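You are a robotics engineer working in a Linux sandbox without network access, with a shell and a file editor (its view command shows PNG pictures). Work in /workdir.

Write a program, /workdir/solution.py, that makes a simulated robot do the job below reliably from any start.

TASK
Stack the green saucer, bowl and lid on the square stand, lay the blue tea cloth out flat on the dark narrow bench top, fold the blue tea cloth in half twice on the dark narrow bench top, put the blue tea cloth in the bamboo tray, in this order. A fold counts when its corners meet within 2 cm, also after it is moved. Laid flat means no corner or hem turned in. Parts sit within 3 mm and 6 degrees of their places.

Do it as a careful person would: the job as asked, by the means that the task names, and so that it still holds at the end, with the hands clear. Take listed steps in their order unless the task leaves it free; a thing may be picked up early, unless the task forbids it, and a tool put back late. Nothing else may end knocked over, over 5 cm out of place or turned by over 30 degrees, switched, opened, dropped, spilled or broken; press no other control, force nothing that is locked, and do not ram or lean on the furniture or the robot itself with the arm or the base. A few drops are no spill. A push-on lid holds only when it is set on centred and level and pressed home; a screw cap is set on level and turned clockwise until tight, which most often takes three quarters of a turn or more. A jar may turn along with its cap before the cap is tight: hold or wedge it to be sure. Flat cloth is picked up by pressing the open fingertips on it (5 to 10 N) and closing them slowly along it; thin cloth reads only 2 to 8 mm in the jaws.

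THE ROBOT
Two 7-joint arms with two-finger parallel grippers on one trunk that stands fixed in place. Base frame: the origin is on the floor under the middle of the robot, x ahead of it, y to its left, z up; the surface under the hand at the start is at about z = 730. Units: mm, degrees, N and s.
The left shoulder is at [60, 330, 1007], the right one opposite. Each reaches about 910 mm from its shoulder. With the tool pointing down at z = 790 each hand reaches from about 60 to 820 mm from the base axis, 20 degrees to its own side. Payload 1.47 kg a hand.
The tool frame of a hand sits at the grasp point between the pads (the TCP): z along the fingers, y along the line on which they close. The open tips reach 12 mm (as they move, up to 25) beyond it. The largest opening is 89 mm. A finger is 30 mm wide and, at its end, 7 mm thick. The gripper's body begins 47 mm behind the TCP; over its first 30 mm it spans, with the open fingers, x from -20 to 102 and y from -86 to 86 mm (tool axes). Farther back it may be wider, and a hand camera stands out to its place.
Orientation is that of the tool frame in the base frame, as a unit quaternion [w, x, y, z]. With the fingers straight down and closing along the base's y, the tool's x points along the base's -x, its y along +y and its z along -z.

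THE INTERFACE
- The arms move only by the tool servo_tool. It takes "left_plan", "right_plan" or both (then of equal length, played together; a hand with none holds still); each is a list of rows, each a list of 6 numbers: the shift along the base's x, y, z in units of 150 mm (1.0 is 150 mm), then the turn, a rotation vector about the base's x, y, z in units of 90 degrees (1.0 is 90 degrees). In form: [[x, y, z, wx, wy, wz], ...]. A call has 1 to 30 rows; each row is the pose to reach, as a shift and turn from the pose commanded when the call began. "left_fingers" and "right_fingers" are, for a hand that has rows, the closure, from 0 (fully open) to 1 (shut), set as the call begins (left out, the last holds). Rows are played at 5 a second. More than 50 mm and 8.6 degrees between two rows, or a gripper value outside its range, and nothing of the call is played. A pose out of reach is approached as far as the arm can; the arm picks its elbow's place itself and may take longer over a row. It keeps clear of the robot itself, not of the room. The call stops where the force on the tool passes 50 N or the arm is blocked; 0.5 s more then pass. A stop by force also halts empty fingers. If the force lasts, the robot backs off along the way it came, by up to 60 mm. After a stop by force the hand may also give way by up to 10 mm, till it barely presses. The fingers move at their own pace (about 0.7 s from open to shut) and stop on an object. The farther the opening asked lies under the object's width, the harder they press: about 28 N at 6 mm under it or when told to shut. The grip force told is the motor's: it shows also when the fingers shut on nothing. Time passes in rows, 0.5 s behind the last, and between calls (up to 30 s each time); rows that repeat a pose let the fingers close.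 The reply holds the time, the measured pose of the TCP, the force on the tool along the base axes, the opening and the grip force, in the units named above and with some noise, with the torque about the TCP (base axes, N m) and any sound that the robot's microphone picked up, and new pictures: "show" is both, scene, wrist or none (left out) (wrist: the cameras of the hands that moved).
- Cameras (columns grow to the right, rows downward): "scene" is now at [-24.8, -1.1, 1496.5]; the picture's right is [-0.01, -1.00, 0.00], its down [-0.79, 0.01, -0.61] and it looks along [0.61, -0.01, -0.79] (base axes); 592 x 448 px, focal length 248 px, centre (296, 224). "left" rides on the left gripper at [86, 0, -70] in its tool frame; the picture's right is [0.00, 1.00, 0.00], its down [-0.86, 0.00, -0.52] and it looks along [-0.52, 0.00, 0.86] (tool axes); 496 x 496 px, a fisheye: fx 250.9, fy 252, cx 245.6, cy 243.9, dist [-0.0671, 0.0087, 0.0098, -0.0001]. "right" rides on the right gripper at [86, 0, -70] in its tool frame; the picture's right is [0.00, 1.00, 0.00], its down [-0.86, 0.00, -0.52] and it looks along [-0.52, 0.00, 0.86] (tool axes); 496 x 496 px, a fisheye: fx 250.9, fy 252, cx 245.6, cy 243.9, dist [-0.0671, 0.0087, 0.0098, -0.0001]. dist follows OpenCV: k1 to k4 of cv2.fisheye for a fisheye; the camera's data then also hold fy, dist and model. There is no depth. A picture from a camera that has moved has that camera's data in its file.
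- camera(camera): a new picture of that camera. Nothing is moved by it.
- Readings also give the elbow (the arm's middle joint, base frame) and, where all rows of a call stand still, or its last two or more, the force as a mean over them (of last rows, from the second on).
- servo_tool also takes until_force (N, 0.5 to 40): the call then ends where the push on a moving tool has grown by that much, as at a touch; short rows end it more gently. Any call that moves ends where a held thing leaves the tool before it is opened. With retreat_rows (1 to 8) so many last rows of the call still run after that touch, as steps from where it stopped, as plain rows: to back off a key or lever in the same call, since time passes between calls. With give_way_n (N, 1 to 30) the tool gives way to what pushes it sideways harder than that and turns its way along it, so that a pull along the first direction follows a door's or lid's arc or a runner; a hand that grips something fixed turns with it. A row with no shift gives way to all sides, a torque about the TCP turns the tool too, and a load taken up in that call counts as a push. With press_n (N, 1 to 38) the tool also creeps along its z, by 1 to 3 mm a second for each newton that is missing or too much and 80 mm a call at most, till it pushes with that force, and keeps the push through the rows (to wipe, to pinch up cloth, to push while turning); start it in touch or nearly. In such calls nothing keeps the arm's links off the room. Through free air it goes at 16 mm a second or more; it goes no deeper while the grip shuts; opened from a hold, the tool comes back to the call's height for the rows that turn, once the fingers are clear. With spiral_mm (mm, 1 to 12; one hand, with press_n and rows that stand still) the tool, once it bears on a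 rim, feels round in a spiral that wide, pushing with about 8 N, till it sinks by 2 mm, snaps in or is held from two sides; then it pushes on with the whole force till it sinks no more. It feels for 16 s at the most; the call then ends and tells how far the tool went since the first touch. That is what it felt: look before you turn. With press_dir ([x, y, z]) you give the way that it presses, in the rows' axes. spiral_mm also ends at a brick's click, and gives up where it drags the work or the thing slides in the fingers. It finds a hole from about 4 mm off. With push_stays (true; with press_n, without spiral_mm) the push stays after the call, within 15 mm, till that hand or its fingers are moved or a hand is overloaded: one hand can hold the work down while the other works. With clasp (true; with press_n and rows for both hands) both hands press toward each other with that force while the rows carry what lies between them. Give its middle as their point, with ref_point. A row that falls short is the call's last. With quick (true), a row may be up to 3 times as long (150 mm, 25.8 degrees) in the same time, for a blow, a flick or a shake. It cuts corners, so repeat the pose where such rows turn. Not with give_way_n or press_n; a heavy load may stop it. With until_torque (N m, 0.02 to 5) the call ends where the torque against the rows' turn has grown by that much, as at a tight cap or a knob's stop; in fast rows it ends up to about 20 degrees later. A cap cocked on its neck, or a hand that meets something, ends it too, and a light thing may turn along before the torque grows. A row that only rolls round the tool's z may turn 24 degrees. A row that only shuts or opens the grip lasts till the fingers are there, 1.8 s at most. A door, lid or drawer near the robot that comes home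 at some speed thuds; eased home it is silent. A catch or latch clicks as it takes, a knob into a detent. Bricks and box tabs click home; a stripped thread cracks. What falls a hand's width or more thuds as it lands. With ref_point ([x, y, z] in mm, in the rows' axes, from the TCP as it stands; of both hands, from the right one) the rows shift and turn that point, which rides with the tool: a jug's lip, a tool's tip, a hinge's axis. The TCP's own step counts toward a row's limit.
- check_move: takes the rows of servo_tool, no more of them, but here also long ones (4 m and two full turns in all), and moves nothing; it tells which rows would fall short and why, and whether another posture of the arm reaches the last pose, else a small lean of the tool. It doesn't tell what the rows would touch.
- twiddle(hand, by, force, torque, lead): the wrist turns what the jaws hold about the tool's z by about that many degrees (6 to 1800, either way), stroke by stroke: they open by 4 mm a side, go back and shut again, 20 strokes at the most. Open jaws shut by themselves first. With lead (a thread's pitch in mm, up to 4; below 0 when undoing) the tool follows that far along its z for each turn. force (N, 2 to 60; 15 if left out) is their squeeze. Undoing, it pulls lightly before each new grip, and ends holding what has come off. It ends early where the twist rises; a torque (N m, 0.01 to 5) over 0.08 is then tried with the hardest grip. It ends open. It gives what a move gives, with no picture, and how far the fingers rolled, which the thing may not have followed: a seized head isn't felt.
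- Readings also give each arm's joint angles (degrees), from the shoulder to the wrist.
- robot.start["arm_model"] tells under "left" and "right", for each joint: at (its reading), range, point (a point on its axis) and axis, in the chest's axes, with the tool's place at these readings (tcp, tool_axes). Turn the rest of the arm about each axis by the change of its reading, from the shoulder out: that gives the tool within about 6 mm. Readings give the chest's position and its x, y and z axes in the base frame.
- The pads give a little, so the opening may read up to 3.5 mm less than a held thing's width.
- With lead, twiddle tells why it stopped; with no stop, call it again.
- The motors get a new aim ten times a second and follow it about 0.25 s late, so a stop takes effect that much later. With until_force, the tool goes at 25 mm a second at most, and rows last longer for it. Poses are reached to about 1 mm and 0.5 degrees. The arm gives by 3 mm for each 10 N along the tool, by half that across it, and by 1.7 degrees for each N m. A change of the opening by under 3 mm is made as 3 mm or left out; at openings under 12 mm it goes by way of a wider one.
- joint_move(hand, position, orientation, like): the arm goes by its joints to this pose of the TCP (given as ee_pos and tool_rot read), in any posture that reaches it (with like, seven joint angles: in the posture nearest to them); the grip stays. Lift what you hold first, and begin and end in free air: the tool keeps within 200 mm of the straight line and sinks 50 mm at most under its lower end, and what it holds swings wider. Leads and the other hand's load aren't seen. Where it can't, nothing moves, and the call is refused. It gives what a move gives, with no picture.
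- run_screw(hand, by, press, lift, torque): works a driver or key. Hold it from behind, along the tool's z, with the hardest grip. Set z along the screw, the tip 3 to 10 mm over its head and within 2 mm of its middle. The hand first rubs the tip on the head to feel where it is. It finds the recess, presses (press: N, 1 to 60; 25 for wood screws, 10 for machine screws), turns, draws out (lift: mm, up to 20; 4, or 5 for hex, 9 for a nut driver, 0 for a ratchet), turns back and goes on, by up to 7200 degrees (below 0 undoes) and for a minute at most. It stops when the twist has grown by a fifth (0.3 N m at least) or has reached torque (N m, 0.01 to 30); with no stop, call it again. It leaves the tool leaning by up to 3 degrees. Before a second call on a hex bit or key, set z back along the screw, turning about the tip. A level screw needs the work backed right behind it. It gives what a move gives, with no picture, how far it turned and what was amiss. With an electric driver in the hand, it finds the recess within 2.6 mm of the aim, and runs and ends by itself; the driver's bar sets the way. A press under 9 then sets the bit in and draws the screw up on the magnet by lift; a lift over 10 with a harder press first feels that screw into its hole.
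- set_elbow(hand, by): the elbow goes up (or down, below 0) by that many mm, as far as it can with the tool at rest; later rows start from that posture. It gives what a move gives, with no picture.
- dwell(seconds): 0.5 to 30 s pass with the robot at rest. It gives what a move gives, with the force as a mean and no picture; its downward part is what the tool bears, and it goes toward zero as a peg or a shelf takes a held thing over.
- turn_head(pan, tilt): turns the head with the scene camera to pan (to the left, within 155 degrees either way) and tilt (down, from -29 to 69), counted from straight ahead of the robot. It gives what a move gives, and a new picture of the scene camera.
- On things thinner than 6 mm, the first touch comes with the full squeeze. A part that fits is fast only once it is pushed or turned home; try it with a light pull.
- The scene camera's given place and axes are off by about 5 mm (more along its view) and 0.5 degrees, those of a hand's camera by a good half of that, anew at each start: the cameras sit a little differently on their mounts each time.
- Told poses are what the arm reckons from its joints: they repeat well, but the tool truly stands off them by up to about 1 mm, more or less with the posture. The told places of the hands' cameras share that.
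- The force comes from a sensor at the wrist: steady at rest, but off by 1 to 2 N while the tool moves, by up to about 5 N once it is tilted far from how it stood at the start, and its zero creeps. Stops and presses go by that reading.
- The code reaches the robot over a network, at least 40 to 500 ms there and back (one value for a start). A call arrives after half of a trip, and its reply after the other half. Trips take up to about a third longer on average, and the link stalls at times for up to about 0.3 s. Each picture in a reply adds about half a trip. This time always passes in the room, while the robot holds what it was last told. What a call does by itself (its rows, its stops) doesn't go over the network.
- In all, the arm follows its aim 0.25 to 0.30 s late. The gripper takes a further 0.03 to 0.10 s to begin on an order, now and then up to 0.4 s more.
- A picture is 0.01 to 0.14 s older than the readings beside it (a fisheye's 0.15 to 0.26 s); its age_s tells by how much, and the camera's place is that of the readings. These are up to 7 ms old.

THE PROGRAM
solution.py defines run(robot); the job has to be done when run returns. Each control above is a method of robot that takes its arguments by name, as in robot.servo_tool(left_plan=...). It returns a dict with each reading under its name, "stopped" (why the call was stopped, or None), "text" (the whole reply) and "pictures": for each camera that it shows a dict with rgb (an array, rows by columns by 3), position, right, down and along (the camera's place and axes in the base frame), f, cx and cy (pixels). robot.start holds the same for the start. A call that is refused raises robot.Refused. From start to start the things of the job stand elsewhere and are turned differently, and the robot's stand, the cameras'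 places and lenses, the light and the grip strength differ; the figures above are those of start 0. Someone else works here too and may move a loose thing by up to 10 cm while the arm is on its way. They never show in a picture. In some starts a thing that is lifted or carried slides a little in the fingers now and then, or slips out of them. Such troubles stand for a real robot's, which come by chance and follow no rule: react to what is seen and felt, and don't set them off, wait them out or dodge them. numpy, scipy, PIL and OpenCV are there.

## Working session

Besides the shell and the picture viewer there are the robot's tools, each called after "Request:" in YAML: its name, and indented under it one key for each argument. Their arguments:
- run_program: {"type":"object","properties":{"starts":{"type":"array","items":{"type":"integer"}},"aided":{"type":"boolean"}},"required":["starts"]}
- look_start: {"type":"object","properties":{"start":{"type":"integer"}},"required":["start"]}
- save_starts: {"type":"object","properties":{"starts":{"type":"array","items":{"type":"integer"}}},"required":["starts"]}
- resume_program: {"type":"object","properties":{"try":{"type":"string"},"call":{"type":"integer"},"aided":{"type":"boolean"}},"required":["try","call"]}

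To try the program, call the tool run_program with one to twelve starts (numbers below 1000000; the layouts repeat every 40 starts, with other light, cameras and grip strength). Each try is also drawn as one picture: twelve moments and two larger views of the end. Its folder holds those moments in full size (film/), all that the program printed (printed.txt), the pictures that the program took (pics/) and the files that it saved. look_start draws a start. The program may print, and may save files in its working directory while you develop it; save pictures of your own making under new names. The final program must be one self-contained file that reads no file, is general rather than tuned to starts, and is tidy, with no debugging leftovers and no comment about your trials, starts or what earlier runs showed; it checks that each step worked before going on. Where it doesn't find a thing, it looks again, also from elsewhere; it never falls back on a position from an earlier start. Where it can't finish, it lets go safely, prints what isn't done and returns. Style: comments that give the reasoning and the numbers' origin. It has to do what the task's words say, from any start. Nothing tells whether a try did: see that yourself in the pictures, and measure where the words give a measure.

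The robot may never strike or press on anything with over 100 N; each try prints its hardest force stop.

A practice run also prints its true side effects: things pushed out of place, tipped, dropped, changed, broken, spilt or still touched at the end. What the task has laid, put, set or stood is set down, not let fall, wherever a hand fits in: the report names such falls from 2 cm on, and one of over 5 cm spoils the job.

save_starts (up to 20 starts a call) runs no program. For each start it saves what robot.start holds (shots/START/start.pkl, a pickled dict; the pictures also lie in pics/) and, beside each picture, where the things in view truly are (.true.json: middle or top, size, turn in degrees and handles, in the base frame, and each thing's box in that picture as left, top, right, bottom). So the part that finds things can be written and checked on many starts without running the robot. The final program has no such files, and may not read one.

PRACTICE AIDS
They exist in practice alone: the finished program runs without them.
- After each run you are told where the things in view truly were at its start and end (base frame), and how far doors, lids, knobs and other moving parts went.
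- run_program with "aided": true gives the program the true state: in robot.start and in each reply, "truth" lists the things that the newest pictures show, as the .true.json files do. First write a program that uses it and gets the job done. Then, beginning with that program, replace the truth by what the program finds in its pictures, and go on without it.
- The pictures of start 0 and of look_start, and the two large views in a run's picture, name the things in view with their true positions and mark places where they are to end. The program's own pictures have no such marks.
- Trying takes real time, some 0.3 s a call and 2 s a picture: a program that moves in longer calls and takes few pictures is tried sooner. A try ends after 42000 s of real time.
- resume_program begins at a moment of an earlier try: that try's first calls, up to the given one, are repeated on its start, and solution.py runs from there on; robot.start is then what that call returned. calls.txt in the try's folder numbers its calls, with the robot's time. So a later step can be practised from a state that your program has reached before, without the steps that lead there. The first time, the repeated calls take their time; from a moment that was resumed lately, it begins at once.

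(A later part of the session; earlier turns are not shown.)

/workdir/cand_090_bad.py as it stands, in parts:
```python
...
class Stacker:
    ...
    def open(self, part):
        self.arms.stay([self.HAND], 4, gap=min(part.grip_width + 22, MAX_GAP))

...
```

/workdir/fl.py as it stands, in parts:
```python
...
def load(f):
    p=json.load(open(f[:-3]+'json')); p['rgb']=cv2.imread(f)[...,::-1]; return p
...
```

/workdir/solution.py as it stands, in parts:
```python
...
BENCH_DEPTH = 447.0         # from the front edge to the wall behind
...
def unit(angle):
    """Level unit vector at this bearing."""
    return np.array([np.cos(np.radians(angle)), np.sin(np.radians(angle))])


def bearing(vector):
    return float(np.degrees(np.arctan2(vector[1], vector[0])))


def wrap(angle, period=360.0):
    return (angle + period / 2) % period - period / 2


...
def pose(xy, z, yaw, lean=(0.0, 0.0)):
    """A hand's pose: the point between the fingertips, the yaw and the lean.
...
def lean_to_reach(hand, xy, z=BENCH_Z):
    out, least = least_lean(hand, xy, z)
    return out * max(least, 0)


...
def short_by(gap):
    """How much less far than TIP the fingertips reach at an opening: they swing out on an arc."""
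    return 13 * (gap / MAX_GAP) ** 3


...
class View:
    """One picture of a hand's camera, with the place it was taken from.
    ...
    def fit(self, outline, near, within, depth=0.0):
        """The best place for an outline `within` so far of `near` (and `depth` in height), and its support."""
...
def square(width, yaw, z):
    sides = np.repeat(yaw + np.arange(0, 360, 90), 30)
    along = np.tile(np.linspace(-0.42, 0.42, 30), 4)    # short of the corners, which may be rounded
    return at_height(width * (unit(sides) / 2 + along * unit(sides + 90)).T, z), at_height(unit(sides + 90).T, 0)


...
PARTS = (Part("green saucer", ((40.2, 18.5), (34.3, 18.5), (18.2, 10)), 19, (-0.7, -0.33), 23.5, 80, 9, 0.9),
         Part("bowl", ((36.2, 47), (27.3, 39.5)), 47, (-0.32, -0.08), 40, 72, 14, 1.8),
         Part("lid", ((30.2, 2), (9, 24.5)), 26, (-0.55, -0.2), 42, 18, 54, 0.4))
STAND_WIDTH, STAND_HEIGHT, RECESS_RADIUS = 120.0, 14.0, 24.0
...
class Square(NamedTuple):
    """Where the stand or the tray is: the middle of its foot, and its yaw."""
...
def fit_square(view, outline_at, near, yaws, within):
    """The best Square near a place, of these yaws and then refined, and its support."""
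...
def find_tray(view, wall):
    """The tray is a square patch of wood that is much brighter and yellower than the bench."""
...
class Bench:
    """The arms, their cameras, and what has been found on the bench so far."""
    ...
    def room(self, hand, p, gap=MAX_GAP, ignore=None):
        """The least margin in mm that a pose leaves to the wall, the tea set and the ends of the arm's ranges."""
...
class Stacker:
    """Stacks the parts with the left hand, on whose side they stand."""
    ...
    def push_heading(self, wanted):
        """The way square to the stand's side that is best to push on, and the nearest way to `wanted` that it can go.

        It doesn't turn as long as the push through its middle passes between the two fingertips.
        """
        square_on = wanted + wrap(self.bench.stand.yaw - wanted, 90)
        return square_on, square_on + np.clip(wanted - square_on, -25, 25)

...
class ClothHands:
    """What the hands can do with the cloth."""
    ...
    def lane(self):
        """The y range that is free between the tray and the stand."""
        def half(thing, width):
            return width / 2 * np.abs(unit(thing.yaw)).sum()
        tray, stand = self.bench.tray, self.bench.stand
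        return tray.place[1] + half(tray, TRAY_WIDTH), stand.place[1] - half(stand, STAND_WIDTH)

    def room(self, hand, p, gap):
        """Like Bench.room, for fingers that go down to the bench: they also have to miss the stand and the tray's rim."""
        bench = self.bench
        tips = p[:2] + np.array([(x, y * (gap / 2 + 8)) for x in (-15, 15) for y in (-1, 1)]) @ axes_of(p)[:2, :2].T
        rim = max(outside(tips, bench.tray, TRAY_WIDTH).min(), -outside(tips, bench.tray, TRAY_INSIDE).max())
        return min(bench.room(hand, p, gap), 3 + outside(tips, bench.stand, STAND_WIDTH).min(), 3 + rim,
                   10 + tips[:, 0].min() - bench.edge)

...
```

```bash
cd /workdir && cat > seq.py <<'E'
import glob,json,numpy as np,sys
d=sys.argv[1]; a,b=int(sys.argv[2]),int(sys.argv[3])
P=sorted((int(f.split('/')[-1].split('_')[0]),f) for f in glob.glob('runs/%s/pics/*.json'%d) if 'scene' not in f and 'true' not in f)
P=[p for p in P if p[0]>0]
L=[l.split() for l in open('runs/%s/calls.txt'%d)]
t=np.array([float(l[1]) for l in L]); dt=np.diff(t,prepend=0)
it=iter(P); line=''; first=None
for l,x in zip(L,dt):
    n=int(l[0])
    if first is None: first=n
    if l[3]=='camera':
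        k,f=next(it); p=json.load(open(f))
        if a<=n<=b: print('%d %.0fs'%(first,t[first-1]),line,'| %d pic%d %s'%(n,k,f.split('_')[-1][0]),np.round(p['position']).astype(int).tolist())
        line='';first=None
    else: line+={'servo_tool':'','joint_move':'J','check_move':'c'}[l[3]]+'%.1f '%x
E
python seq.py 090_start6038 200 1300 | cut -c1-210
```

```text
200 456s 4.8 2.2  | 202 pic242 r [604, -9, 830]
203 460s 2.1 3.3 1.9 5.0 2.2  | 208 pic249 r [523, -70, 1031]
209 476s 3.9 J1.0 5.4 2.1 c0.2 1.4  | 215 pic256 r [369, 53, 883]
216 490s 3.6 1.8 2.5 1.2 1.2 1.1 1.2 1.2 1.4 1.4 6.1 2.0 1.9 5.0 2.2  | 231 pic273 r [595, -68, 1034]
232 526s 5.1 2.2  | 234 pic277 r [600, -200, 1035]
235 533s 4.4 2.2  | 237 pic280 r [684, -9, 831]
238 537s 2.1 4.7 2.0 4.8 2.3  | 243 pic286 r [450, -72, 1030]
244 556s 5.2 2.1  | 246 pic290 r [598, -202, 1030]
247 564s 5.2 2.2 2.1  | 250 pic294 r [453, -102, 827]
251 571s 2.1 1.0 1.9 2.0  | 255 pic299 r [449, -68, 1032]
256 581s 5.2 2.1  | 258 pic302 r [598, -202, 1032]
259 586s 2.8 J1.3 3.6 c0.2 1.4  | 264 pic309 r [367, 72, 883]
265 596s 3.5 2.0 2.6 1.2 1.1 1.2 1.2 1.1 1.4 1.3 3.2 3.0 6.8 6.8 2.5  | 280 pic326 r [686, -354, 824]
281 634s 1.5 3.4 4.7  | 284 pic330 r [599, -309, 1035]
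285 647s 5.1 2.2  | 287 pic333 r [600, -201, 1035]
288 654s 5.0 2.2  | 290 pic337 r [603, -315, 1034]
291 662s 5.7 2.1 2.0 6.4 1.3 6.8 5.0 1.7 2.0 3.8 J0.9 3.4  | 303 pic351 l [550, -60, 1035]
304 703s 5.1 4.2 2.5 2.0 6.4 1.4 5.1 1.6 2.7 2.4 c0.2 c0.2 1.6 6.2 2.0 2.6 2.1 3.6 2.0 3.5 J1.0 2.2  | 326 pic375 l [549, -60, 1034]
327 761s 2.3  | 328 pic377 l [643, -42, 1044]
329 764s 2.5 2.1 2.0 2.0 3.0 2.0 1.9  | 336 pic386 l [544, -61, 1032]
337 780s 2.5 2.2 1.9 2.0 3.8 2.0 4.6  | 344 pic394 l [544, -60, 1033]
345 800s 3.3 4.2 2.5 2.0 2.3 1.4 5.2 2.0 1.5 2.7 2.4 c0.3 c0.2 1.5 6.3 2.0 2.5 2.4 3.6 2.0 3.4 J1.5 4.9 2.2  | 369 pic421 l [550, -60, 1035]
370 863s 3.8 J1.8 5.0 2.2 2.2 2.0 2.0 3.3 2.1 3.8 J1.6 3.3  | 382 pic434 l [544, -60, 1034]
383 898s 5.8 1.7 5.4 1.6 2.5 2.0 2.5 2.0 3.1 J1.5 4.8 2.2  | 395 pic448 l [559, -71, 1033]
396 933s 5.4 2.4 3.2 2.6 2.0 1.5 2.0 3.3 J1.0 5.1 2.2  | 407 pic461 l [574, -81, 1033]
408 962s 3.1 3.2 2.3 2.0 1.6 1.9 3.4 J1.0 2.2  | 417 pic471 l [586, -76, 1032]
418 986s 5.9 2.7 3.8 2.5 2.0 6.4 1.9 4.0 2.6 2.8 2.3 c0.3 c0.2 1.6 6.1 2.0 2.5 2.2 3.6 2.0 3.5 J1.1 5.0 2.2  | 442 pic497 l [550, -60, 1034]
443 1054s 5.5 2.6 3.9 2.4 2.0 2.8 2.0 3.3 J1.0 4.8 2.2  | 454 pic510 l [591, -58, 1033]
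455 1087s 5.7 2.3 3.6 2.5 2.0 3.0 1.4 3.9 1.6 2.8 2.3 c0.3 c0.2 1.5 6.2 2.0 2.6 2.2 3.5 2.0 3.4 J1.1 5.2 2.1  | 479 pic536 l [550, -60, 1035]
480 1150s 4.2 J1.9 5.2 2.2 2.1 2.0 1.9 3.6 2.0 3.7 J1.4 3.4  | 492 pic549 l [544, -60, 1035]
493 1185s 5.4 3.0 4.4 2.5 2.0 1.9 3.9 2.1 3.4 J1.3 4.7 2.1  | 505 pic563 l [554, -61, 1033]
506 1219s 3.0 3.4 2.4 2.0 6.5 1.4 4.0 1.7 2.8 2.4 c0.2 c0.2 1.6 6.2 1.9 2.6 2.1 3.6 2.1 3.6 J1.0 2.2  | 528 pic587 l [550, -60, 1034]
529 1279s 5.5 3.7 4.8 2.5 2.0 3.8 2.0 4.3 J1.2 3.4 J3.7 4.9 3.0  | 542 pic602 l [567, -42, 1036]
543 1324s 5.2 3.6 4.2 2.5 2.0 3.4 2.1 4.3 J1.0 3.2 J3.9 4.9 2.9  | 556 pic616 l [566, -44, 1035]
557 1365s 2.6 2.2 1.9 2.2 1.6 1.9 2.4  | 564 pic624 l [544, -60, 1032]
565 1382s 5.1 4.4 2.5 2.0 2.0 2.1 4.3 J1.0 4.4  | 574 pic635 l [564, -51, 1030]
575 1408s 3.5 4.2 2.3 2.0 1.9 1.4 3.9 1.0 2.8 2.3 c0.3 c0.3 1.5 6.2 2.0 2.5 2.2 3.5 2.0 3.6 J1.1 2.1  | 597 pic658 l [549, -60, 1034]
598 1460s 2.4 2.2 2.0 1.9 1.8 1.9 2.5  | 605 pic667 l [543, -59, 1032]
606 1477s 4.1 J1.6 5.2 2.2 2.2 1.9 2.0 3.2 1.9 3.8 J1.3 3.3  | 618 pic680 l [545, -60, 1035]
619 1512s 5.9 4.6 2.8 1.9 4.6 2.1 3.3 J1.1 5.0 2.2  | 629 pic692 l [537, -55, 1032]
630 1541s 1.9  | 631 pic694 l [544, -32, 1042]
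632 1544s 2.9 3.6 2.4 1.9 6.4 1.3 4.0 1.0 2.7 2.4 c0.3 c0.2 1.6 6.2 1.9 2.6 2.1 3.6 2.1 3.5 J1.1 2.2  | 654 pic717 l [550, -60, 1034]
655 1600s 1.9  | 656 pic719 l [567, -35, 1044]
657 1603s 2.7 2.2 1.9 2.0 3.3 2.2 4.3  | 664 pic727 l [544, -60, 1032]
665 1622s 3.3 3.6 2.4 1.9 6.4 1.3 4.4 1.6 2.7 2.4 c0.2 c0.3 1.5 6.2 2.0 2.6 2.1 3.6 2.2 3.6 J1.0 2.2  | 687 pic751 l [549, -61, 1034]
688 1680s 3.7 J1.8 5.1 2.1 2.2 2.0 1.9 1.6 2.1 3.8 J1.4 3.3  | 700 pic765 l [545, -60, 1035]
701 1711s 3.2 5.2 1.8 2.3  | 705 pic770 l [696, 24, 834]
706 1723s 2.1 2.0 1.9 2.1 3.6 J1.5 2.3  | 713 pic778 l [576, -64, 1034]
714 1740s 3.8 J1.0 5.4 2.1 2.2 1.9 2.0 1.6 2.1 3.7 J1.4 3.4  | 726 pic791 l [544, -59, 1035]
727 1770s 2.7 5.3 2.0 2.4  | 731 pic796 l [674, 22, 834]
732 1782s 2.1 2.0 1.7 2.2 3.5 J1.5 2.4  | 739 pic804 l [563, -63, 1034]
740 1799s 3.7 J1.0 5.4 2.1 2.3 1.9 2.0 1.5 2.1 3.8 J1.4 3.4  | 752 pic818 l [544, -61, 1035]
753 1829s 2.6 5.4 2.0 2.3  | 757 pic823 l [674, 22, 835]
758 1841s 2.0 2.0 1.9 2.0 3.6 J1.5 2.4  | 765 pic831 l [564, -63, 1033]
766 1858s 3.6 J1.0 5.3 2.2 2.1 2.0 2.0 1.7 2.0 3.8 J1.4 3.3  | 778 pic844 l [545, -60, 1035]
779 1890s 4.8 4.6 2.4 1.9 2.6 1.4 1.7 1.4 1.3 2.0 4.4  | 790 pic857 r [599, -201, 1031]
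791 1916s 2.8 J1.3 4.6  | 794 pic861 l [548, -68, 1035]
795 1926s 3.6 J1.0 3.8 2.2 2.0 1.9 3.0 2.0 4.1 J1.5 3.3  | 806 pic873 l [544, -60, 1035]
807 1957s 5.6 4.9 4.4 2.5 2.1 6.4 1.4 4.4 3.5 2.7 2.4 c0.3 c0.4 1.6 6.1 2.0 2.5 2.2 3.6 2.1 3.6 J1.4 4.8 2.2  | 831 pic899 l [550, -59, 1034]
832 2027s 2.2  | 833 pic901 l [656, -64, 1046]
834 2030s 2.8  | 835 pic903 l [430, -67, 1043]
836 2033s 2.9 3.6 2.3  | 839 pic907 l [559, 22, 832]
840 2041s 2.1 6.4 1.4 2.7 2.6 4.1 1.6 2.1 3.2 J1.7 2.4  | 851 pic919 r [515, -60, 1034]
852 2075s 4.7 2.1  | 854 pic922 r [601, -9, 830]
855 2079s 2.2 3.1 2.0 4.9 2.3  | 860 pic928 r [524, -71, 1032]
861 2096s 4.0 J1.0 5.2 2.4 c0.3 1.3  | 867 pic936 r [367, 48, 884]
868 2110s 3.5 1.8 2.5 1.2 1.2 1.1 1.2 1.1 1.4 1.4 6.3 1.9 2.0 5.0 2.4  | 883 pic952 r [594, -68, 1035]
884 2146s 5.2 2.2  | 886 pic955 r [600, -200, 1035]
887 2153s 4.6 2.1  | 889 pic958 r [689, -8, 831]
890 2157s 2.1 4.1 2.0 4.8 2.3  | 895 pic964 r [448, -71, 1030]
896 2176s 5.0 2.2  | 898 pic967 r [596, -201, 1030]
899 2181s 2.8 J1.4 3.6 c0.2 1.4  | 904 pic973 r [364, 69, 884]
905 2191s 3.5 1.9 2.6 1.1 1.2 1.2 1.1 1.2 1.9 1.4 3.1 3.0 6.8 6.7 2.6  | 920 pic990 r [685, -354, 824]
921 2229s 1.5 2.5 4.0  | 924 pic994 r [600, -309, 1035]
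925 2240s 5.1 2.2  | 927 pic997 r [599, -200, 1034]
928 2248s 4.9 2.2  | 930 pic1000 r [606, -316, 1034]
931 2256s 5.6 2.2 2.0 2.6 1.3 6.8 5.3 2.0 2.1 3.8 J1.0 3.3  | 943 pic1013 l [550, -60, 1035]
944 2293s 4.3 4.0 2.3 2.0 6.4 1.3 4.4 2.0 2.6 2.4 c0.2 c0.2 1.6 6.2 2.0 2.6 2.1 3.6 2.1 3.5 J1.1 2.2  | 966 pic1037 l [549, -59, 1034]
967 2352s 3.7 J1.5 5.1 2.2 2.1 2.0 2.0 2.7 2.0 3.7 J1.6 3.4  | 979 pic1050 l [545, -60, 1035]
980 2384s 4.3 J1.0 3.6 2.1 2.0 2.0 4.2 1.9 3.8 J1.9 3.4  | 991 pic1062 l [545, -60, 1035]
992 2414s 3.8 4.2 2.5 2.0 6.4 1.3 5.4 1.9 2.6 2.8 2.3 c0.3 c0.2 1.6 6.1 2.0 2.6 2.3 3.6 2.0 3.5 J1.1 4.8 2.5  | 1016 pic1088 l [549, -60, 1034]
1017 2482s 3.6 J1.7 5.0 2.2 2.1 2.0 1.9 3.0 2.0 3.8 J1.5 3.4  | 1029 pic1101 l [545, -61, 1035]
1030 2515s 4.1 5.0 3.6 2.1 2.0 6.4 1.3 1.8 1.4 1.9 1.4 1.9 4.8 3.5  | 1044 pic1116 r [599, -200, 1034]
1045 2555s 2.7 J1.7 3.6  | 1048 pic1120 l [554, -63, 1035]
1049 2564s 3.7 J1.0 4.2 2.2 2.0 1.9 4.4 2.0 4.1 J1.9 3.3  | 1060 pic1133 l [545, -60, 1035]
1061 2595s 3.2 5.0 3.7 2.4 1.9 6.4 1.4 1.7 1.4 2.0 1.3 2.0 4.9 3.0  | 1075 pic1148 r [599, -202, 1033]
1076 2635s 2.8 J1.6 2.7  | 1079 pic1152 l [569, -97, 1034]
1080 2643s 3.9 J1.0 4.0 2.2 1.9 2.0 4.2 1.9 3.9 J1.8 3.3  | 1091 pic1164 l [544, -60, 1035]
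1092 2675s 5.5 2.1 5.2 2.6 2.0 3.3 2.1 3.2 J1.4 4.8 2.1  | 1103 pic1176 l [546, -52, 1033]
1104 2706s 1.8  | 1105 pic1178 l [545, -30, 1043]
1106 2712s 5.5 2.1 5.2 2.4 2.5 2.0 2.6 1.3 4.0 3.3 2.7 2.4 c0.3 c0.2 1.5 6.2 1.9 2.6 2.1 3.6 2.1 3.6 J1.0 4.8 2.2  | 1131 pic1205 l [549, -59, 1035]
1132 2779s 3.8 J1.7 5.2 2.1 2.3 2.0 2.0 3.1 2.1 3.8 J1.6 3.3  | 1144 pic1218 l [545, -60, 1035]
1145 2812s 3.7 J0.9 3.6 2.1 2.0 2.0 4.5 2.0 3.7 J2.0 3.3  | 1156 pic1230 l [545, -60, 1035]
1157 2844s 5.6 2.1 4.6 2.7 2.0 4.6 2.0 3.3 J1.1 4.7 2.2  | 1168 pic1243 l [556, -62, 1034]
1169 2878s 5.1 2.2 3.6 2.6 1.9 2.8 2.1 3.6 J1.0 5.0 2.2  | 1180 pic1255 l [567, -53, 1034]
1181 2911s 5.6 2.3 4.2 2.6 1.9 6.3 1.5 4.0 1.9 2.8 2.3 c0.2 c0.3 1.5 6.2 2.0 2.6 2.1 3.8 2.0 3.3 J1.0 5.2 2.2  | 1205 pic1280 l [549, -60, 1035]
1206 2978s 4.8 4.5 2.4 1.9 6.4 1.3 5.2 1.2 2.7 2.4 c0.2 c0.2 1.7 6.1 2.0 2.6 2.4 3.5 2.0 3.6 J1.0 2.2  | 1228 pic1304 l [549, -60, 1034]
1229 3038s 4.3 4.6 2.4 1.9 6.4 1.9 4.7 1.1 2.8 2.4 c0.2 c0.2 1.6 6.1 2.0 2.6 2.1 3.6 2.0 3.5 J1.1 2.2  | 1251 pic1327 l [549, -59, 1035]
1252 3097s 3.1 3.8 2.3  | 1255 pic1331 l [681, 22, 834]
1256 3106s 2.1 2.0 1.2 2.1 3.5 J1.2 2.3  | 1263 pic1339 l [568, -68, 1034]
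1264 3121s 2.6 3.0 2.1  | 1267 pic1343 l [672, 22, 833]
1268 3128s 2.1 2.0 1.8 2.1 2.8 J0.9 2.4  | 1275 pic1351 l [573, -68, 1033]
1276 3144s 3.9 J2.1 5.1 2.2 2.2 1.9 2.0 1.6 1.9 3.8 J1.4 3.4  | 1288 pic1364 l [544, -59, 1035]
```

```bash
cd /workdir && python seq.py 090_start6038 1300 2400 | cut -c1-210
```

```text
1289 3177s 5.3 4.6 2.3 2.0 2.6 1.4 5.2 1.2 2.8 2.4 c0.2 c0.2 1.6 6.2 1.9 2.6 2.1 3.6 2.1 3.6 J1.1 2.3  | 1311 pic1388 l [550, -59, 1035]
1312 3233s 3.2 4.1 2.3  | 1315 pic1392 l [686, 26, 833]
1316 3242s 2.1 1.9 1.8 2.0 3.6 J1.0 2.3  | 1323 pic1400 l [593, -56, 1034]
1324 3257s 2.6 3.6 2.2  | 1327 pic1404 l [481, 21, 832]
1328 3265s 2.2 2.1 2.0 3.6 J1.0 2.4  | 1334 pic1411 l [595, -56, 1032]
1335 3279s 2.0  | 1336 pic1413 l [656, -55, 1044]
1337 3282s 2.8  | 1338 pic1415 l [429, -56, 1043]
1339 3285s 3.2 3.6 2.4  | 1342 pic1419 l [592, 32, 831]
1343 3294s 2.1 6.4 1.3 3.0 2.9 4.3 1.6 2.1 3.1 J1.5 2.4  | 1354 pic1431 r [515, -59, 1034]
1355 3327s 4.8 2.2  | 1357 pic1434 r [602, -7, 830]
1358 3332s 2.1 2.0 3.2 1.9 4.8 2.4  | 1364 pic1441 r [523, -70, 1032]
1365 3348s 2.3 2.1  | 1367 pic1444 r [521, -101, 828]
1368 3353s 2.1 0.9 2.0 1.9  | 1372 pic1450 r [524, -68, 1032]
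1373 3362s 3.8 J1.0 5.4 2.2 c0.2 1.3  | 1379 pic1457 r [369, 53, 883]
1380 3376s 3.5 2.0 2.5 1.2 1.2 1.1 1.2 1.2 1.5 1.4 6.1 1.8 2.1 5.0 2.1  | 1395 pic1473 r [594, -68, 1035]
1396 3411s 5.0 2.2  | 1398 pic1476 r [600, -200, 1034]
1399 3418s 4.6 2.1  | 1401 pic1479 r [680, -14, 832]
1402 3423s 2.1 3.9 2.0 4.8 2.4  | 1407 pic1485 r [450, -70, 1031]
1408 3441s 5.1 2.1  | 1410 pic1488 r [598, -202, 1031]
1411 3446s 2.7 J1.4 3.5 c0.3 1.3  | 1416 pic1494 r [364, 68, 884]
1417 3457s 3.5 2.0 2.5 1.2 1.2 1.2 1.1 1.1 1.4 1.4 3.1 3.0 6.8 6.7 2.6  | 1432 pic1510 r [686, -353, 823]
1433 3494s 1.6 3.3 4.8  | 1436 pic1514 r [599, -310, 1034]
1437 3507s 5.1 2.1  | 1439 pic1517 r [600, -200, 1035]
1440 3515s 5.1 2.2 2.1  | 1443 pic1521 r [618, -315, 842]
1444 3521s 2.0 2.0 2.8 1.9 2.0 2.0  | 1450 pic1528 r [597, -312, 1032]
1451 3537s 5.1 2.1  | 1453 pic1532 r [599, -201, 1032]
1454 3544s 5.0 2.1 2.2  | 1457 pic1536 r [638, -295, 840]
1458 3551s 2.2 2.7 2.0 1.9 2.0  | 1463 pic1542 r [614, -293, 1031]
1464 3565s 5.1 2.1  | 1466 pic1545 r [600, -201, 1031]
1467 3573s 4.9 2.2 2.1  | 1470 pic1549 r [644, -286, 839]
1471 3579s 2.1 2.8 1.9 2.0 1.9  | 1476 pic1555 r [624, -282, 1032]
1477 3593s 5.0 2.2  | 1479 pic1558 r [603, -193, 1032]
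1480 3601s 4.9 2.2 2.1  | 1483 pic1562 r [652, -275, 840]
1484 3607s 2.1 1.9 2.8 2.0 2.0 1.9  | 1490 pic1569 r [635, -271, 1031]
1491 3623s 5.0 2.2  | 1493 pic1572 r [612, -184, 1032]
1494 3631s 4.9 2.2 2.3  | 1497 pic1576 r [659, -264, 839]
1498 3637s 2.1 2.7 2.0 2.0 2.0  | 1503 pic1582 r [641, -257, 1031]
1504 3651s 5.1 2.2  | 1506 pic1585 r [618, -174, 1032]
1507 3659s 5.0 2.1 2.2  | 1510 pic1589 r [668, -246, 840]
1511 3665s 2.1 2.8 1.9 2.0 2.0  | 1516 pic1595 r [648, -245, 1031]
1517 3679s 5.1 2.1  | 1519 pic1598 r [624, -164, 1031]
1520 3687s 5.1 2.2 2.2  | 1523 pic1602 r [676, -228, 839]
1524 3694s 2.1 2.7 2.0 2.0 2.0  | 1529 pic1608 r [656, -226, 1031]
1530 3708s 5.1 2.2  | 1532 pic1611 r [635, -146, 1032]
1533 3715s 5.1 2.2 2.2  | 1536 pic1615 r [676, -211, 838]
1537 3722s 2.1 2.8 2.0 1.9 2.0  | 1542 pic1622 r [663, -208, 1031]
1543 3736s 5.2 2.2  | 1545 pic1625 r [641, -127, 1031]
1546 3744s 5.2 2.1 2.2  | 1549 pic1629 r [678, -189, 835]
1550 3750s 2.1 2.8 1.9 2.2 2.0  | 1555 pic1635 r [668, -188, 1031]
1556 3764s 5.1 2.1  | 1558 pic1638 r [646, -109, 1031]
1559 3770s 3.1 J1.1 4.6 1.9 6.8 1.0 2.3 2.6  | 1567 pic1647 l [701, 306, 1034]
1568 3795s 4.9 2.7 4.2  | 1571 pic1651 l [692, 301, 1035]
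1572 3807s 4.8 2.4 4.2  | 1575 pic1655 l [692, 299, 1034]
1576 3818s 3.8 J0.9 4.8 2.1  | 1580 pic1660 r [672, -159, 1034]
1581 3832s 5.8 2.2 2.0 1.7 1.4 6.8 5.5 2.0 2.7 5.2 J1.3 2.8  | 1593 pic1673 l [550, 72, 1035]
1594 3871s 5.8 2.3 4.2 2.4 1.9 6.4 1.3 5.3 2.0 2.7 2.4 c0.2 c0.2 1.6 6.4 1.9 2.6 2.1 3.6 2.1 4.0 J1.8 4.8 2.2  | 1618 pic1699 l [550, 72, 1035]
1619 3939s 2.7 2.1 2.0 1.9 2.6 2.0 1.9  | 1626 pic1707 l [544, 73, 1033]
1627 3954s 2.8 2.2 1.9 2.0 3.6 1.9 4.6  | 1634 pic1715 l [545, 73, 1033]
1635 3976s 5.4 4.2 2.3 2.0 6.3 1.4 4.4 1.5 2.8 2.4 c0.2 c0.3 1.8 7.7 1.9 2.6 2.1 3.6 2.1 4.0 J1.6 4.8 2.2  | 1658 pic1739 l [550, 72, 1034]
1659 4041s 2.9 5.7 2.4 2.4 1.9 2.6 1.3 4.8 0.9 2.8 2.3 c0.3 c0.2 1.7 6.6 2.0 2.6 2.2 3.5 2.0 3.9 J1.3 2.2  | 1682 pic1763 l [550, 72, 1034]
1683 4100s 3.0 4.0 2.1  | 1686 pic1767 l [677, 146, 833]
1687 4108s 2.1 1.9 1.6 2.0 3.5 J1.0 2.3  | 1694 pic1775 l [563, 76, 1033]
1695 4123s 2.2  | 1696 pic1777 l [660, 74, 1043]
1697 4126s 2.8  | 1698 pic1779 l [430, 73, 1043]
1699 4130s 3.3 3.9 2.4  | 1702 pic1784 l [562, 160, 831]
1703 4138s 2.1 6.4 1.3 2.8 2.8 4.3 1.8 2.2 2.6 J2.6 2.4  | 1714 pic1796 r [514, 72, 1034]
1715 4173s 4.8 2.2  | 1717 pic1799 r [603, 126, 831]
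1718 4177s 2.0 3.2 2.0 4.8 2.4  | 1723 pic1805 r [524, 60, 1030]
1724 4194s 4.4 J1.0 5.2 2.1 c0.3 1.3  | 1730 pic1812 r [369, 189, 882]
1731 4208s 3.5 1.6 2.5 1.2 1.2 1.6 1.2 1.1 1.8 1.3 6.2 1.8 1.9 5.1 2.1  | 1746 pic1828 r [579, 50, 1021]
1747 4244s 5.2 2.4  | 1749 pic1831 r [654, -84, 1034]
1750 4251s 4.7 2.2  | 1752 pic1834 r [682, 112, 830]
1753 4256s 2.1 4.2 2.0 5.0 2.2  | 1758 pic1840 r [449, 61, 1030]
1759 4274s 5.1 2.2  | 1761 pic1843 r [653, -85, 1031]
1762 4282s 4.9 2.2 2.2  | 1765 pic1847 r [455, 30, 827]
1766 4288s 2.1 1.0 1.9 2.0  | 1770 pic1852 r [448, 63, 1032]
1771 4299s 5.3 2.2  | 1773 pic1855 r [652, -86, 1032]
1774 4305s 3.3 J1.7 4.1 c0.3 1.3  | 1779 pic1861 r [366, 202, 884]
1780 4316s 3.5 1.6 2.5 1.2 1.1 1.2 1.1 1.2 1.4 1.3 3.2 1.6 1.9 2.2 4.9 2.2  | 1796 pic1878 r [544, 66, 1028]
1797 4350s 5.4 2.2  | 1799 pic1882 r [654, -85, 1033]
1800 4356s 3.3 J1.3 2.6  | 1803 pic1886 l [467, 72, 1034]
1804 4362s 2.4 2.2 2.0 2.6 1.9 2.0  | 1810 pic1893 l [545, 72, 1034]
1811 4379s 6.4 5.7 3.0 1.9 4.0 J2.3 4.8  | 1818 pic1901 l [520, 71, 1032]
1819 4406s 4.5 4.3 2.6 2.0 4.2 1.9 4.6 J1.3 4.3  | 1828 pic1911 l [589, 58, 1033]
1829 4436s 5.3 3.4 4.6 2.7 2.0 1.9 6.2 1.9 4.0 J1.2 5.0 2.2  | 1841 pic1924 l [556, 130, 1035]
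1842 4478s 5.7 2.2 3.9 2.8 2.0 6.3 1.4 4.0 1.7 2.7 2.6 c0.2 c0.3 1.6 7.3 2.0 2.6 2.1 3.6 2.0 3.9 J1.1 5.0 2.1  | 1866 pic1949 l [550, 72, 1034]
1867 4546s 5.2 4.5 2.4 2.0 6.4 1.4 5.1 1.2 2.8 3.1 c0.2 c0.2 1.6 7.4 2.0 2.6 2.1 3.6 2.7 4.0 J2.0 3.1 J2.5 4.8 2.1  | 1892 pic1976 l [550, 72, 1036]
1893 4619s 2.8 5.5 2.2 2.3  | 1897 pic1981 l [449, 148, 835]
1898 4632s 2.1 2.0 2.0 2.0 3.8 J1.5 2.4  | 1905 pic1989 l [562, 69, 1034]
1906 4648s 2.2  | 1907 pic1991 l [658, 67, 1043]
1908 4651s 2.9  | 1909 pic1993 l [429, 67, 1044]
1910 4654s 3.2 4.0 2.4  | 1913 pic1997 l [561, 156, 832]
1914 4663s 2.1 6.3 1.4 2.7 2.8 4.2 1.8 2.7 3.3 J1.4 3.2  | 1925 pic2009 r [515, 72, 1035]
1926 4698s 4.6 2.2  | 1928 pic2012 r [603, 124, 831]
1929 4702s 2.1 1.9 3.2 2.0 4.7 2.4  | 1935 pic2019 r [525, 60, 1030]
1936 4719s 2.3 2.1  | 1938 pic2022 r [517, 25, 827]
1939 4723s 2.2 1.0 2.1 2.0  | 1943 pic2027 r [524, 58, 1032]
1944 4733s 4.5 J1.0 5.7 2.2 c0.2 1.3  | 1950 pic2034 r [370, 183, 883]
1951 4747s 3.5 1.3 2.6 1.1 1.2 1.1 1.2 1.2 1.7 1.4 6.2 1.7 2.1 5.1 2.1  | 1966 pic2050 r [581, 47, 1022]
1967 4783s 5.3 2.3  | 1969 pic2053 r [654, -85, 1034]
1970 4790s 4.8 2.1  | 1972 pic2056 r [690, 112, 832]
1973 4794s 2.1 4.9 2.1 4.9 2.4  | 1978 pic2062 r [450, 61, 1030]
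1979 4814s 5.0 2.2  | 1981 pic2065 r [654, -85, 1030]
1982 4821s 5.0 2.1 2.2  | 1985 pic2069 r [457, 31, 827]
1986 4828s 2.1 0.9 2.0 2.0  | 1990 pic2075 r [448, 64, 1032]
1991 4838s 5.0 2.2  | 1993 pic2078 r [652, -86, 1032]
1994 4844s 3.3 J1.7 4.1 c0.2 1.4  | 1999 pic2084 r [366, 202, 883]
2000 4855s 3.5 1.5 2.5 1.2 1.2 1.1 1.2 1.2 1.4 1.4 3.2 1.5 2.0 2.0 4.9 2.2  | 2016 pic2101 r [544, 66, 1029]
2017 4889s 5.3 2.2  | 2019 pic2104 r [654, -85, 1034]
2020 4895s 3.3 J1.3 2.6  | 2023 pic2108 l [460, 74, 1036]
2024 4901s 2.4 2.2 1.9 2.0 2.8 1.9 2.0  | 2031 pic2116 l [545, 73, 1034]
2032 4918s 3.7 2.2 1.9 5.2 1.4 6.9 3.5 2.0 1.9 3.2  | 2042 pic2127 l [550, 73, 1035]
2043 4949s 2.5 2.2 2.0 1.9 2.4 2.1 2.0  | 2050 pic2135 l [543, 72, 1033]
2051 4967s 4.9 5.4 2.1 2.6 1.9 5.8 2.1 4.8 J0.9 4.2  | 2061 pic2146 l [547, 71, 1033]
2062 5002s 5.4 1.9 4.0 2.5 2.0 4.0 2.1 4.0 J1.8 4.9 2.2  | 2073 pic2158 l [560, 104, 1033]
2074 5037s 5.5 2.4 4.2 2.7 2.0 2.0 1.7 2.1 4.0 J1.0 5.0 2.2  | 2086 pic2171 l [596, 84, 1035]
2087 5072s 4.7 5.3 2.8 2.6 1.9 6.4 1.4 4.3 1.8 2.8 2.4 c0.2 c0.3 1.5 6.4 2.0 2.5 2.2 3.6 1.9 4.0 J1.2 2.2  | 2110 pic2196 l [549, 72, 1034]
2111 5134s 2.4 2.2 2.0 1.9 2.0 2.3 2.0 2.0  | 2119 pic2205 l [543, 72, 1033]
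2120 5151s 2.4 2.1 2.0 2.0 3.9 2.0 5.2  | 2127 pic2213 l [544, 72, 1034]
2128 5174s 5.6 1.5 4.8 2.6 2.0 6.3 1.4 4.3 2.6 2.7 2.4 c0.3 c0.2 1.5 7.6 1.9 2.6 2.3 3.6 2.1 4.0 J1.9 5.0 2.2  | 2152 pic2238 l [549, 72, 1035]
2153 5245s 5.1 4.9 2.4 2.0 1.9 1.4 5.2 1.3 2.7 2.4 c0.2 c0.2 1.7 7.9 1.9 2.6 2.2 3.5 2.0 4.0 J1.7 3.2 J2.5 4.7 2.6  | 2178 pic2264 l [550, 73, 1036]
2179 5313s 2.8 5.4 2.1 2.3  | 2183 pic2269 l [447, 154, 834]
2184 5325s 2.2 1.9 1.6 2.0 3.9 J1.6 2.4  | 2191 pic2277 l [564, 74, 1034]
2192 5341s 2.2  | 2193 pic2279 l [659, 74, 1043]
2194 5344s 2.8  | 2195 pic2281 l [429, 74, 1044]
2196 5348s 3.3 4.0 2.3  | 2199 pic2286 l [560, 163, 832]
2200 5356s 2.1 6.4 1.3 2.8 2.8 4.2 1.5 2.1 2.6 J1.3 2.3  | 2211 pic2298 r [515, 72, 1033]
2212 5389s 4.6 2.2  | 2214 pic2301 r [604, 123, 830]
2215 5393s 2.1 2.0 3.2 2.1 4.8 2.3  | 2221 pic2308 r [522, 62, 1030]
2222 5412s 4.4 J1.0 5.3 2.4 c0.2 1.4  | 2228 pic2315 r [368, 181, 883]
2229 5426s 3.5 1.4 2.5 1.2 1.1 1.2 1.2 1.1 1.4 1.4 6.1 2.7 2.1 5.0 2.2  | 2244 pic2331 r [580, 51, 1020]
2245 5462s 5.4 2.3  | 2247 pic2334 r [654, -85, 1035]
2248 5470s 4.8 2.1  | 2250 pic2337 r [691, 119, 833]
2251 5474s 2.2 2.0 4.9 1.9 5.0 2.3  | 2257 pic2344 r [450, 61, 1031]
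2258 5496s 5.2 2.2  | 2260 pic2347 r [653, -85, 1031]
2261 5503s 5.0 2.4 2.2  | 2264 pic2351 r [443, 35, 827]
2265 5511s 2.6 1.2 1.9 2.0  | 2269 pic2356 r [450, 68, 1032]
2270 5521s 5.1 2.1  | 2272 pic2359 r [653, -85, 1032]
2273 5527s 3.3 J1.8 4.4 c0.3 1.3  | 2278 pic2365 r [366, 209, 882]
2279 5538s 3.6 2.3 2.6 1.2 1.1 1.7 1.7 1.1 1.4 1.4 3.2 1.5 2.0 2.0 5.0 2.2  | 2295 pic2382 r [543, 66, 1028]
2296 5574s 5.2 2.2  | 2298 pic2385 r [654, -84, 1034]
2299 5582s 5.5 2.6 2.2  | 2302 pic2389 r [423, 48, 832]
2303 5589s 2.1 1.9 1.4 2.0 2.0  | 2308 pic2395 r [451, 78, 1032]
2309 5602s 5.0 2.2  | 2311 pic2398 r [654, -86, 1032]
2312 5609s 4.9 2.4 2.1  | 2315 pic2402 r [453, 46, 829]
2316 5616s 2.1 1.9 1.0 1.9 2.0  | 2321 pic2408 r [449, 79, 1032]
2322 5628s 5.0 2.2  | 2324 pic2411 r [653, -85, 1031]
2325 5634s 3.4 J1.2 4.4 c0.2 1.4  | 2330 pic2418 r [365, 218, 883]
2331 5645s 3.5 1.7 2.6 1.2 1.1 1.2 1.2 1.2 1.3 1.4 3.2 1.3 2.0 2.0 5.1 2.2  | 2347 pic2435 r [544, 66, 1029]
2348 5679s 5.2 2.3  | 2350 pic2438 r [654, -85, 1035]
2351 5683s 1.6 1.3 3.2 J1.3 3.0  | 2356 pic2444 l [718, 303, 1035]
2357 5698s 6.2 2.4 1.9 6.8 2.4 5.3 1.7  | 2364 pic2452 l [724, 168, 1036]
2365 5722s 2.9  | 2366 pic2454 l [718, 224, 945]
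```

```bash
cd /workdir && cat > ps.py <<'E'
import cv2,glob,json,numpy as np
exec(open('solution.py').read())
def view(k):
    f=[f for f in glob.glob('runs/090_start6038/pics/*.png') if 'scene' not in f and int(f.split('/')[-1].split('_')[0])==k][0]
    p=json.load(open(f[:-3]+'json')); p['rgb']=cv2.imread(f)[...,::-1]; return View(p)
def stand(k,near):
    v=view(k); place,s=v.fit(PARTS[2].outline,np.array([*near,730+54.]),115)
    return fit_square(v,lambda yaw: square(STAND_WIDTH,yaw,STAND_HEIGHT),place,np.arange(0,90,2.),3)[0]
S={k:stand(k,n) for k,n in ((1647,(700,355)),(1651,(700,355)),(1655,(700,355)),(2454,(718,223)))}
for k,s in S.items(): print(k,s.place.round(),round(s.yaw,1))
tray=find_tray(view(1638),847); print('tray',tray.place.round(),round(tray.yaw,1))
b=Bench.__new__(Bench); b.wall=847; b.parts={}; b.tray=tray
st=Stacker.__new__(Stacker); st.bench=b
h=ClothHands.__new__(ClothHands); h.bench=b
b.stand=S[2454]
by=298-np.ptp(h.lane())+20; place=b.stand.place[:2]
heading=st.push_heading(90+10*np.sign(place[0]-b.edge-BENCH_DEPTH/2))[1]
goal=place+by*unit(heading)/unit(heading)[1]; print('by',by,'goal',goal)
for k in (2454,1647,1651):
    b.stand=S[k]; way=goal-b.stand.place[:2]
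    yaw,heading=st.push_heading(bearing(way)%360)
    t=b.stand.place[:2]-83*unit(yaw)
    p=pose(t,730+35-short_by(85),yaw,lean_to_reach('left',t))
    print(k,'way',way.round(),'yaw %.0f'%yaw,'room %.0f'%b.room('left',p,85))
E
python ps.py; ls shots | head -50 | tr '\n' ' '; ls shots/0/pics; head -c 700 shots/0/pics/000_scene.true.json
```

```text
1647 [718. 360. 730.] 75.3
1651 [718. 360. 730.] 75.2
1655 [718. 360. 730.] 75.7
2454 [717. 226. 730.] 75.4
tray [ 653. -140.  730.] 8.3
by 132.83704610544868 goal [693.90983185 359.33246378]
2454 way [-23. 133.] yaw 75 room 62
1647 way [-24.  -0.] yaw 165 room -59
1651 way [-24.  -0.] yaw 165 room -59
0 1 10 11 12 13 14 15 16 17 18 19 2 20 21 22 23 24 25 26 27 28 29 3 30 31 32 33 34 35 36 37 38 39 4 5 6 7 8 9 000_left.json
000_left.png
000_left.true.json
000_right.json
000_right.png
000_right.true.json
000_scene.json
000_scene.png
000_scene.true.json
{"time_s": 0.0, "things": [{"name": "square brewing stand", "centre": [685.0, 291.0, 737.0], "size": [120.0, 120.0, 14.0], "yaw": -162.0, "tilt": 0, "foot_top_z": [730.0, 744.0], "box": [206, 187, 239, 215]}, {"name": "green saucer", "centre": [679.0, 449.0, 739.0], "size": [80.0, 78.0, 19.0], "yaw": 128.0, "tilt": 0, "foot_top_z": [730.0, 749.0], "box": [173, 193, 193, 207]}, {"name": "brewing bowl", "centre": [478.0, 407.0, 753.0], "size": [72.0, 70.0, 47.0], "yaw": 20.0, "tilt": 0, "foot_top_z": [730.0, 777.0], "box": [166, 228, 187, 246]}, {"name": "brewing bowl lid", "centre": [516.0, 250.0, 743.0], "size": [59.0, 59.0, 26.0], "yaw": 66.0, "tilt": 0, "foot_top_z": [730.0, 756.0], "box":
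```

```bash
cd /workdir && cat > ps2.py <<'E'
import cv2,glob,json,numpy as np
exec(open('solution.py').read())
def truth(s):
    T={}
    for f in glob.glob('shots/%d/pics/*.true.json'%s):
        for t in json.load(open(f))['things']: T[t['name']]=t
    return T
for s in range(40):
    T=truth(s)
    if 'bamboo tray' not in T or 'square brewing stand' not in T: print(s,'?'); continue
    tr,sd=T['bamboo tray'],T['square brewing stand']
    b=Bench.__new__(Bench); b.wall=tr['centre'][0]+247; b.parts={}
    b.tray=Square(np.array([*tr['centre'][:2],730.]),0.); b.stand=Square(np.array([*sd['centre'][:2],730.]),sd['yaw'])
    st=Stacker.__new__(Stacker); st.bench=b
    h=ClothHands.__new__(ClothHands); h.bench=b
    miss=298-np.ptp(h.lane()); place=b.stand.place[:2]
    out='%d wall-stand %.0f edge %.0f yaw %.0f missing %.0f lane mid %.0f'%(s,b.wall-place[0],place[0]-b.edge,wrap(sd['yaw'],90),miss,np.mean(h.lane()))
    if miss>-3:
        by=miss+20
        heading=st.push_heading(90+10*np.sign(place[0]-b.edge-BENCH_DEPTH/2))[1]
        goal=place+by*unit(heading)/unit(heading)[1]
        for a,g in ((place,goal),(goal,place)):
            yaw,hd=st.push_heading(bearing(g-a)%360); t=a-83*unit(yaw)
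            out+=' | yaw %.0f head %.0f wall room %.0f'%(yaw,hd,b.wall_room(pose(t,730+35-short_by(85),yaw,lean_to_reach('left',t)),85) if hasattr(b,'wall_room') else b.room('left',pose(t,730+35-short_by(85),yaw,lean_to_reach('left',t)),85))
    print(out)
E
python ps2.py; cat mk.sh mkfinal.sh; ls dev; grep -n "DEV" src/*.py | cut -c1-170
```

```text
0 wall-stand 162 edge 285 yaw 18 missing -77 lane mid 28
1 wall-stand 165 edge 282 yaw 34 missing -10 lane mid -6
2 wall-stand 175 edge 272 yaw 26 missing -16 lane mid 47
3 wall-stand 147 edge 300 yaw -3 missing -12 lane mid -5
4 wall-stand 171 edge 276 yaw 6 missing -66 lane mid 22
5 wall-stand 183 edge 264 yaw 43 missing -18 lane mid -2
6 wall-stand 226 edge 221 yaw -16 missing -58 lane mid 18
7 wall-stand 186 edge 261 yaw -13 missing -63 lane mid 21
8 wall-stand 270 edge 177 yaw -25 missing -20 lane mid -1
9 wall-stand 169 edge 278 yaw 5 missing -8 lane mid -7
10 wall-stand 140 edge 307 yaw 23 missing -53 lane mid 16
11 wall-stand 124 edge 323 yaw -10 missing -47 lane mid 13
12 wall-stand 219 edge 228 yaw 12 missing -9 lane mid -7
13 wall-stand 215 edge 232 yaw -10 missing -3 lane mid 91
14 wall-stand 197 edge 250 yaw -20 missing -20 lane mid -1
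15 wall-stand 179 edge 268 yaw 25 missing -46 lane mid 12
16 wall-stand 138 edge 309 yaw 3 missing -22 lane mid 50
17 wall-stand 175 edge 272 yaw 31 missing -34 lane mid 6
18 wall-stand 130 edge 317 yaw -18 missing -8 lane mid 43
19 wall-stand 270 edge 177 yaw -26 missing -2 lane mid 40 | yaw 64 head 80 wall room 220 | yaw 244 head 260 wall room 108
20 wall-stand 178 edge 269 yaw 30 missing -11 lane mid -5
21 wall-stand 179 edge 268 yaw -24 missing -91 lane mid 34
22 wall-stand 151 edge 296 yaw 0 missing -19 lane mid 48
23 wall-stand 176 edge 271 yaw -22 missing -45 lane mid 61
24 wall-stand 195 edge 252 yaw -4 missing -15 lane mid 96
25 wall-stand 154 edge 293 yaw 16 missing -29 lane mid 53
26 wall-stand 220 edge 227 yaw -25 missing -19 lane mid -1
27 wall-stand 221 edge 226 yaw 23 missing 18 lane mid -20 | yaw 113 head 100 wall room 78 | yaw 293 head 280 wall room 173
28 wall-stand 138 edge 309 yaw -1 missing -2 lane mid -10 | yaw 89 head 100 wall room 53 | yaw 269 head 280 wall room 52
29 wall-stand 211 edge 236 yaw 22 missing -19 lane mid -2
30 wall-stand 172 edge 275 yaw -1 missing -58 lane mid 68
31 wall-stand 226 edge 221 yaw 37 missing -22 lane mid -0
32 wall-stand 349 edge 98 yaw 0 missing 99 lane mid 40 | yaw 90 head 80 wall room 263 | yaw 270 head 260 wall room 242
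33 wall-stand 263 edge 184 yaw 18 missing -18 lane mid -2
34 wall-stand 218 edge 229 yaw -6 missing -26 lane mid 2
35 wall-stand 332 edge 115 yaw -22 missing 105 lane mid -14 | yaw 68 head 80 wall room 276 | yaw 248 head 260 wall room 161
36 wall-stand 223 edge 224 yaw -8 missing -7 lane mid -7
37 wall-stand 159 edge 288 yaw -20 missing -25 lane mid 2
38 wall-stand 121 edge 326 yaw -15 missing -10 lane mid -6
39 wall-stand 152 edge 295 yaw -7 missing -43 lane mid 111
#!/bin/bash
# mk.sh NAME [run_dir call]
cat src/[a-y]_*.py src/z_log.py dev/$1.py > solution.py
if [ -n "$2" ]; then python3 - >> solution.py <<P
import pickle,json
s=pickle.load(open('runs/$2/states.pkl','rb'))[$3]; s['n']=$3
print('STATE='+json.dumps(s,default=float))
P
else echo "STATE=None" >> solution.py; fi
python3 -m py_compile solution.py
#!/bin/bash
cat src/[a-y]_*.py | grep -v '# DEV$' > solution.py
python3 -m py_compile solution.py && ! grep -n 'dprint\|dev_\|DEV' solution.py; wc -l solution.py; awk 'length>125' solution.py | wc -l
base0.py
c1.py
c2.py
c3.py
c4.py
c5.py
c6.py
c7.py
c8.py
c9.py
e1.py
e10.py
e11.py
e12.py
e13.py
e14.py
e15.py
e16.py
e17.py
e18.py
e19.py
e2.py
e3.py
e4.py
e5.py
e6.py
e7.py
e8.py
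e9.py
f1.py
f10.py
f11.py
f2.py
f3.py
f4.py
f5.py
f6.py
f7.py
f8.py
f9.py
full.py
i1.py
k1.py
l1.py
n1.py
n2.py
n3.py
old_fold_pleat.py
p1.py
p2.py
p3.py
s1.py
t1.py
t2.py
t3.py
src/a_core.py:235:                dprint('   refused')  # DEV
src/f_stack.py:52:        dev_pick(part, seen, support)  # DEV
src/f_stack.py:64:            dev_last(part, rise, now - seen, support)  # DEV
src/f_stack.py:129:        dev_stand(place, support)  # DEV
src/f_stack.py:184:        dev_hand(part, foot, tilt, support, yaw, (foot - tcp_of(now)) @ axes_of(now) - self.in_hand)  # DEV
src/f_stack.py:198:        dprint('   down %.1f' % high)  # DEV
src/f_stack.py:206:        dprint('   tilt %.1f %.2f' % (tilt, support))  # DEV
src/f_stack.py:216:        dprint('   check', np.round(place - bench.stand.place, 1), round(support, 2))  # DEV
src/f_stack.py:265:            dprint('   pushed', (bench.stand.place[:2] - goal).round(), round(bench.stand.yaw % 90))  # DEV
src/g_hands.py:47:        dev_bound()  # DEV
src/g_hands.py:63:        dev_cloth(cloth)  # DEV
src/g_hands.py:115:        dprint('   press', [(self.arms.readings[h + '_contact_force'], self.arms.at[h].round(1)) for h in hands])  # DEV
src/g_hands.py:137:        dev_state('pinched')  # DEV
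src/h_spread.py:109:        dprint('  fetch', (goal - cloth.middle).round(), round(turn))  # DEV
src/h_spread.py:124:        dprint('  pull', *(p[[0, 1, 3]].round() for p in poses.values()), 'to %.0f' % length)  # DEV
src/h_spread.py:151:        dev_state('taut')  # DEV
src/h_spread.py:169:        dprint('   x %d lean %d' % (x, lean))  # DEV
src/h_spread.py:176:        dev_state('opened')  # DEV
src/h_spread.py:237:        dprint('pairs', ' '.join('%.2f(%.1f %.1f %.0f/%.0f)' % (w, a.likeness, b.likeness, norm(a.place - b.place), L) for w, a, b, L in pairs))  # DE
src/h_spread.py:247:            dprint('   awkward %.0f' % awkward)  # DEV
src/h_spread.py:249:                dprint('  take', *(p[[0, 1, 3, 4, 5]].round() for p in poses.values()))  # DEV
src/h_spread.py:276:        dprint('  shake', hand, p[[0, 1, 3]].round())  # DEV
src/h_spread.py:299:            dprint('  dog-ear')  # DEV
src/h_spread.py:305:            dprint('   heights', heights.round())  # DEV
src/h_spread.py:315:        lays = 0  # DEV
src/h_spread.py:332:                    lays += 1  # DEV
src/h_spread.py:333:                    if lays > MAXLAYS: raise Failed('dev bound')  # DEV
src/h_spread.py:336:                dprint('  !!', trouble)  # DEV
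src/i_fold.py:32:                dprint('  !!', trouble)  # DEV
src/i_fold.py:63:        dev_state('up')  # DEV
src/i_fold.py:68:        dev_state('drawn')  # DEV
src/i_fold.py:87:        dprint('   over %.1f yaw %.1f' % (edge + length / 2 - middle[0], cloth.yaw))  # DEV
src/i_fold.py:120:        else:  # DEV
src/i_fold.py:121:            dprint('   no way down')  # DEV
src/i_fold.py:131:        dev_state('up%.0f' % under, 'lean %d clear %.1f' % (lean, clear))  # DEV
src/i_fold.py:136:        dev_state('shut')  # DEV
src/i_fold.py:155:        dev_state('over', 'moved end %.1f lean %s' % (at(last, 0, 0)[0], self.arms.at[hand][4:]))  # DEV
src/i_fold.py:163:        dprint('   out of tray %.0f' % outside(packet.outline, self.bench.tray, TRAY_INSIDE).max())  # DEV
src/i_fold.py:192:        dev_state('edge')  # DEV
src/i_fold.py:194:        dev_state('in')  # DEV
src/i_fold.py:209:        dev_state('hang')  # DEV
src/i_fold.py:216:            dprint('  !! tray moved')  # DEV
src/j_job.py:47:                dprint('  !! SPOILT')  # DEV
```

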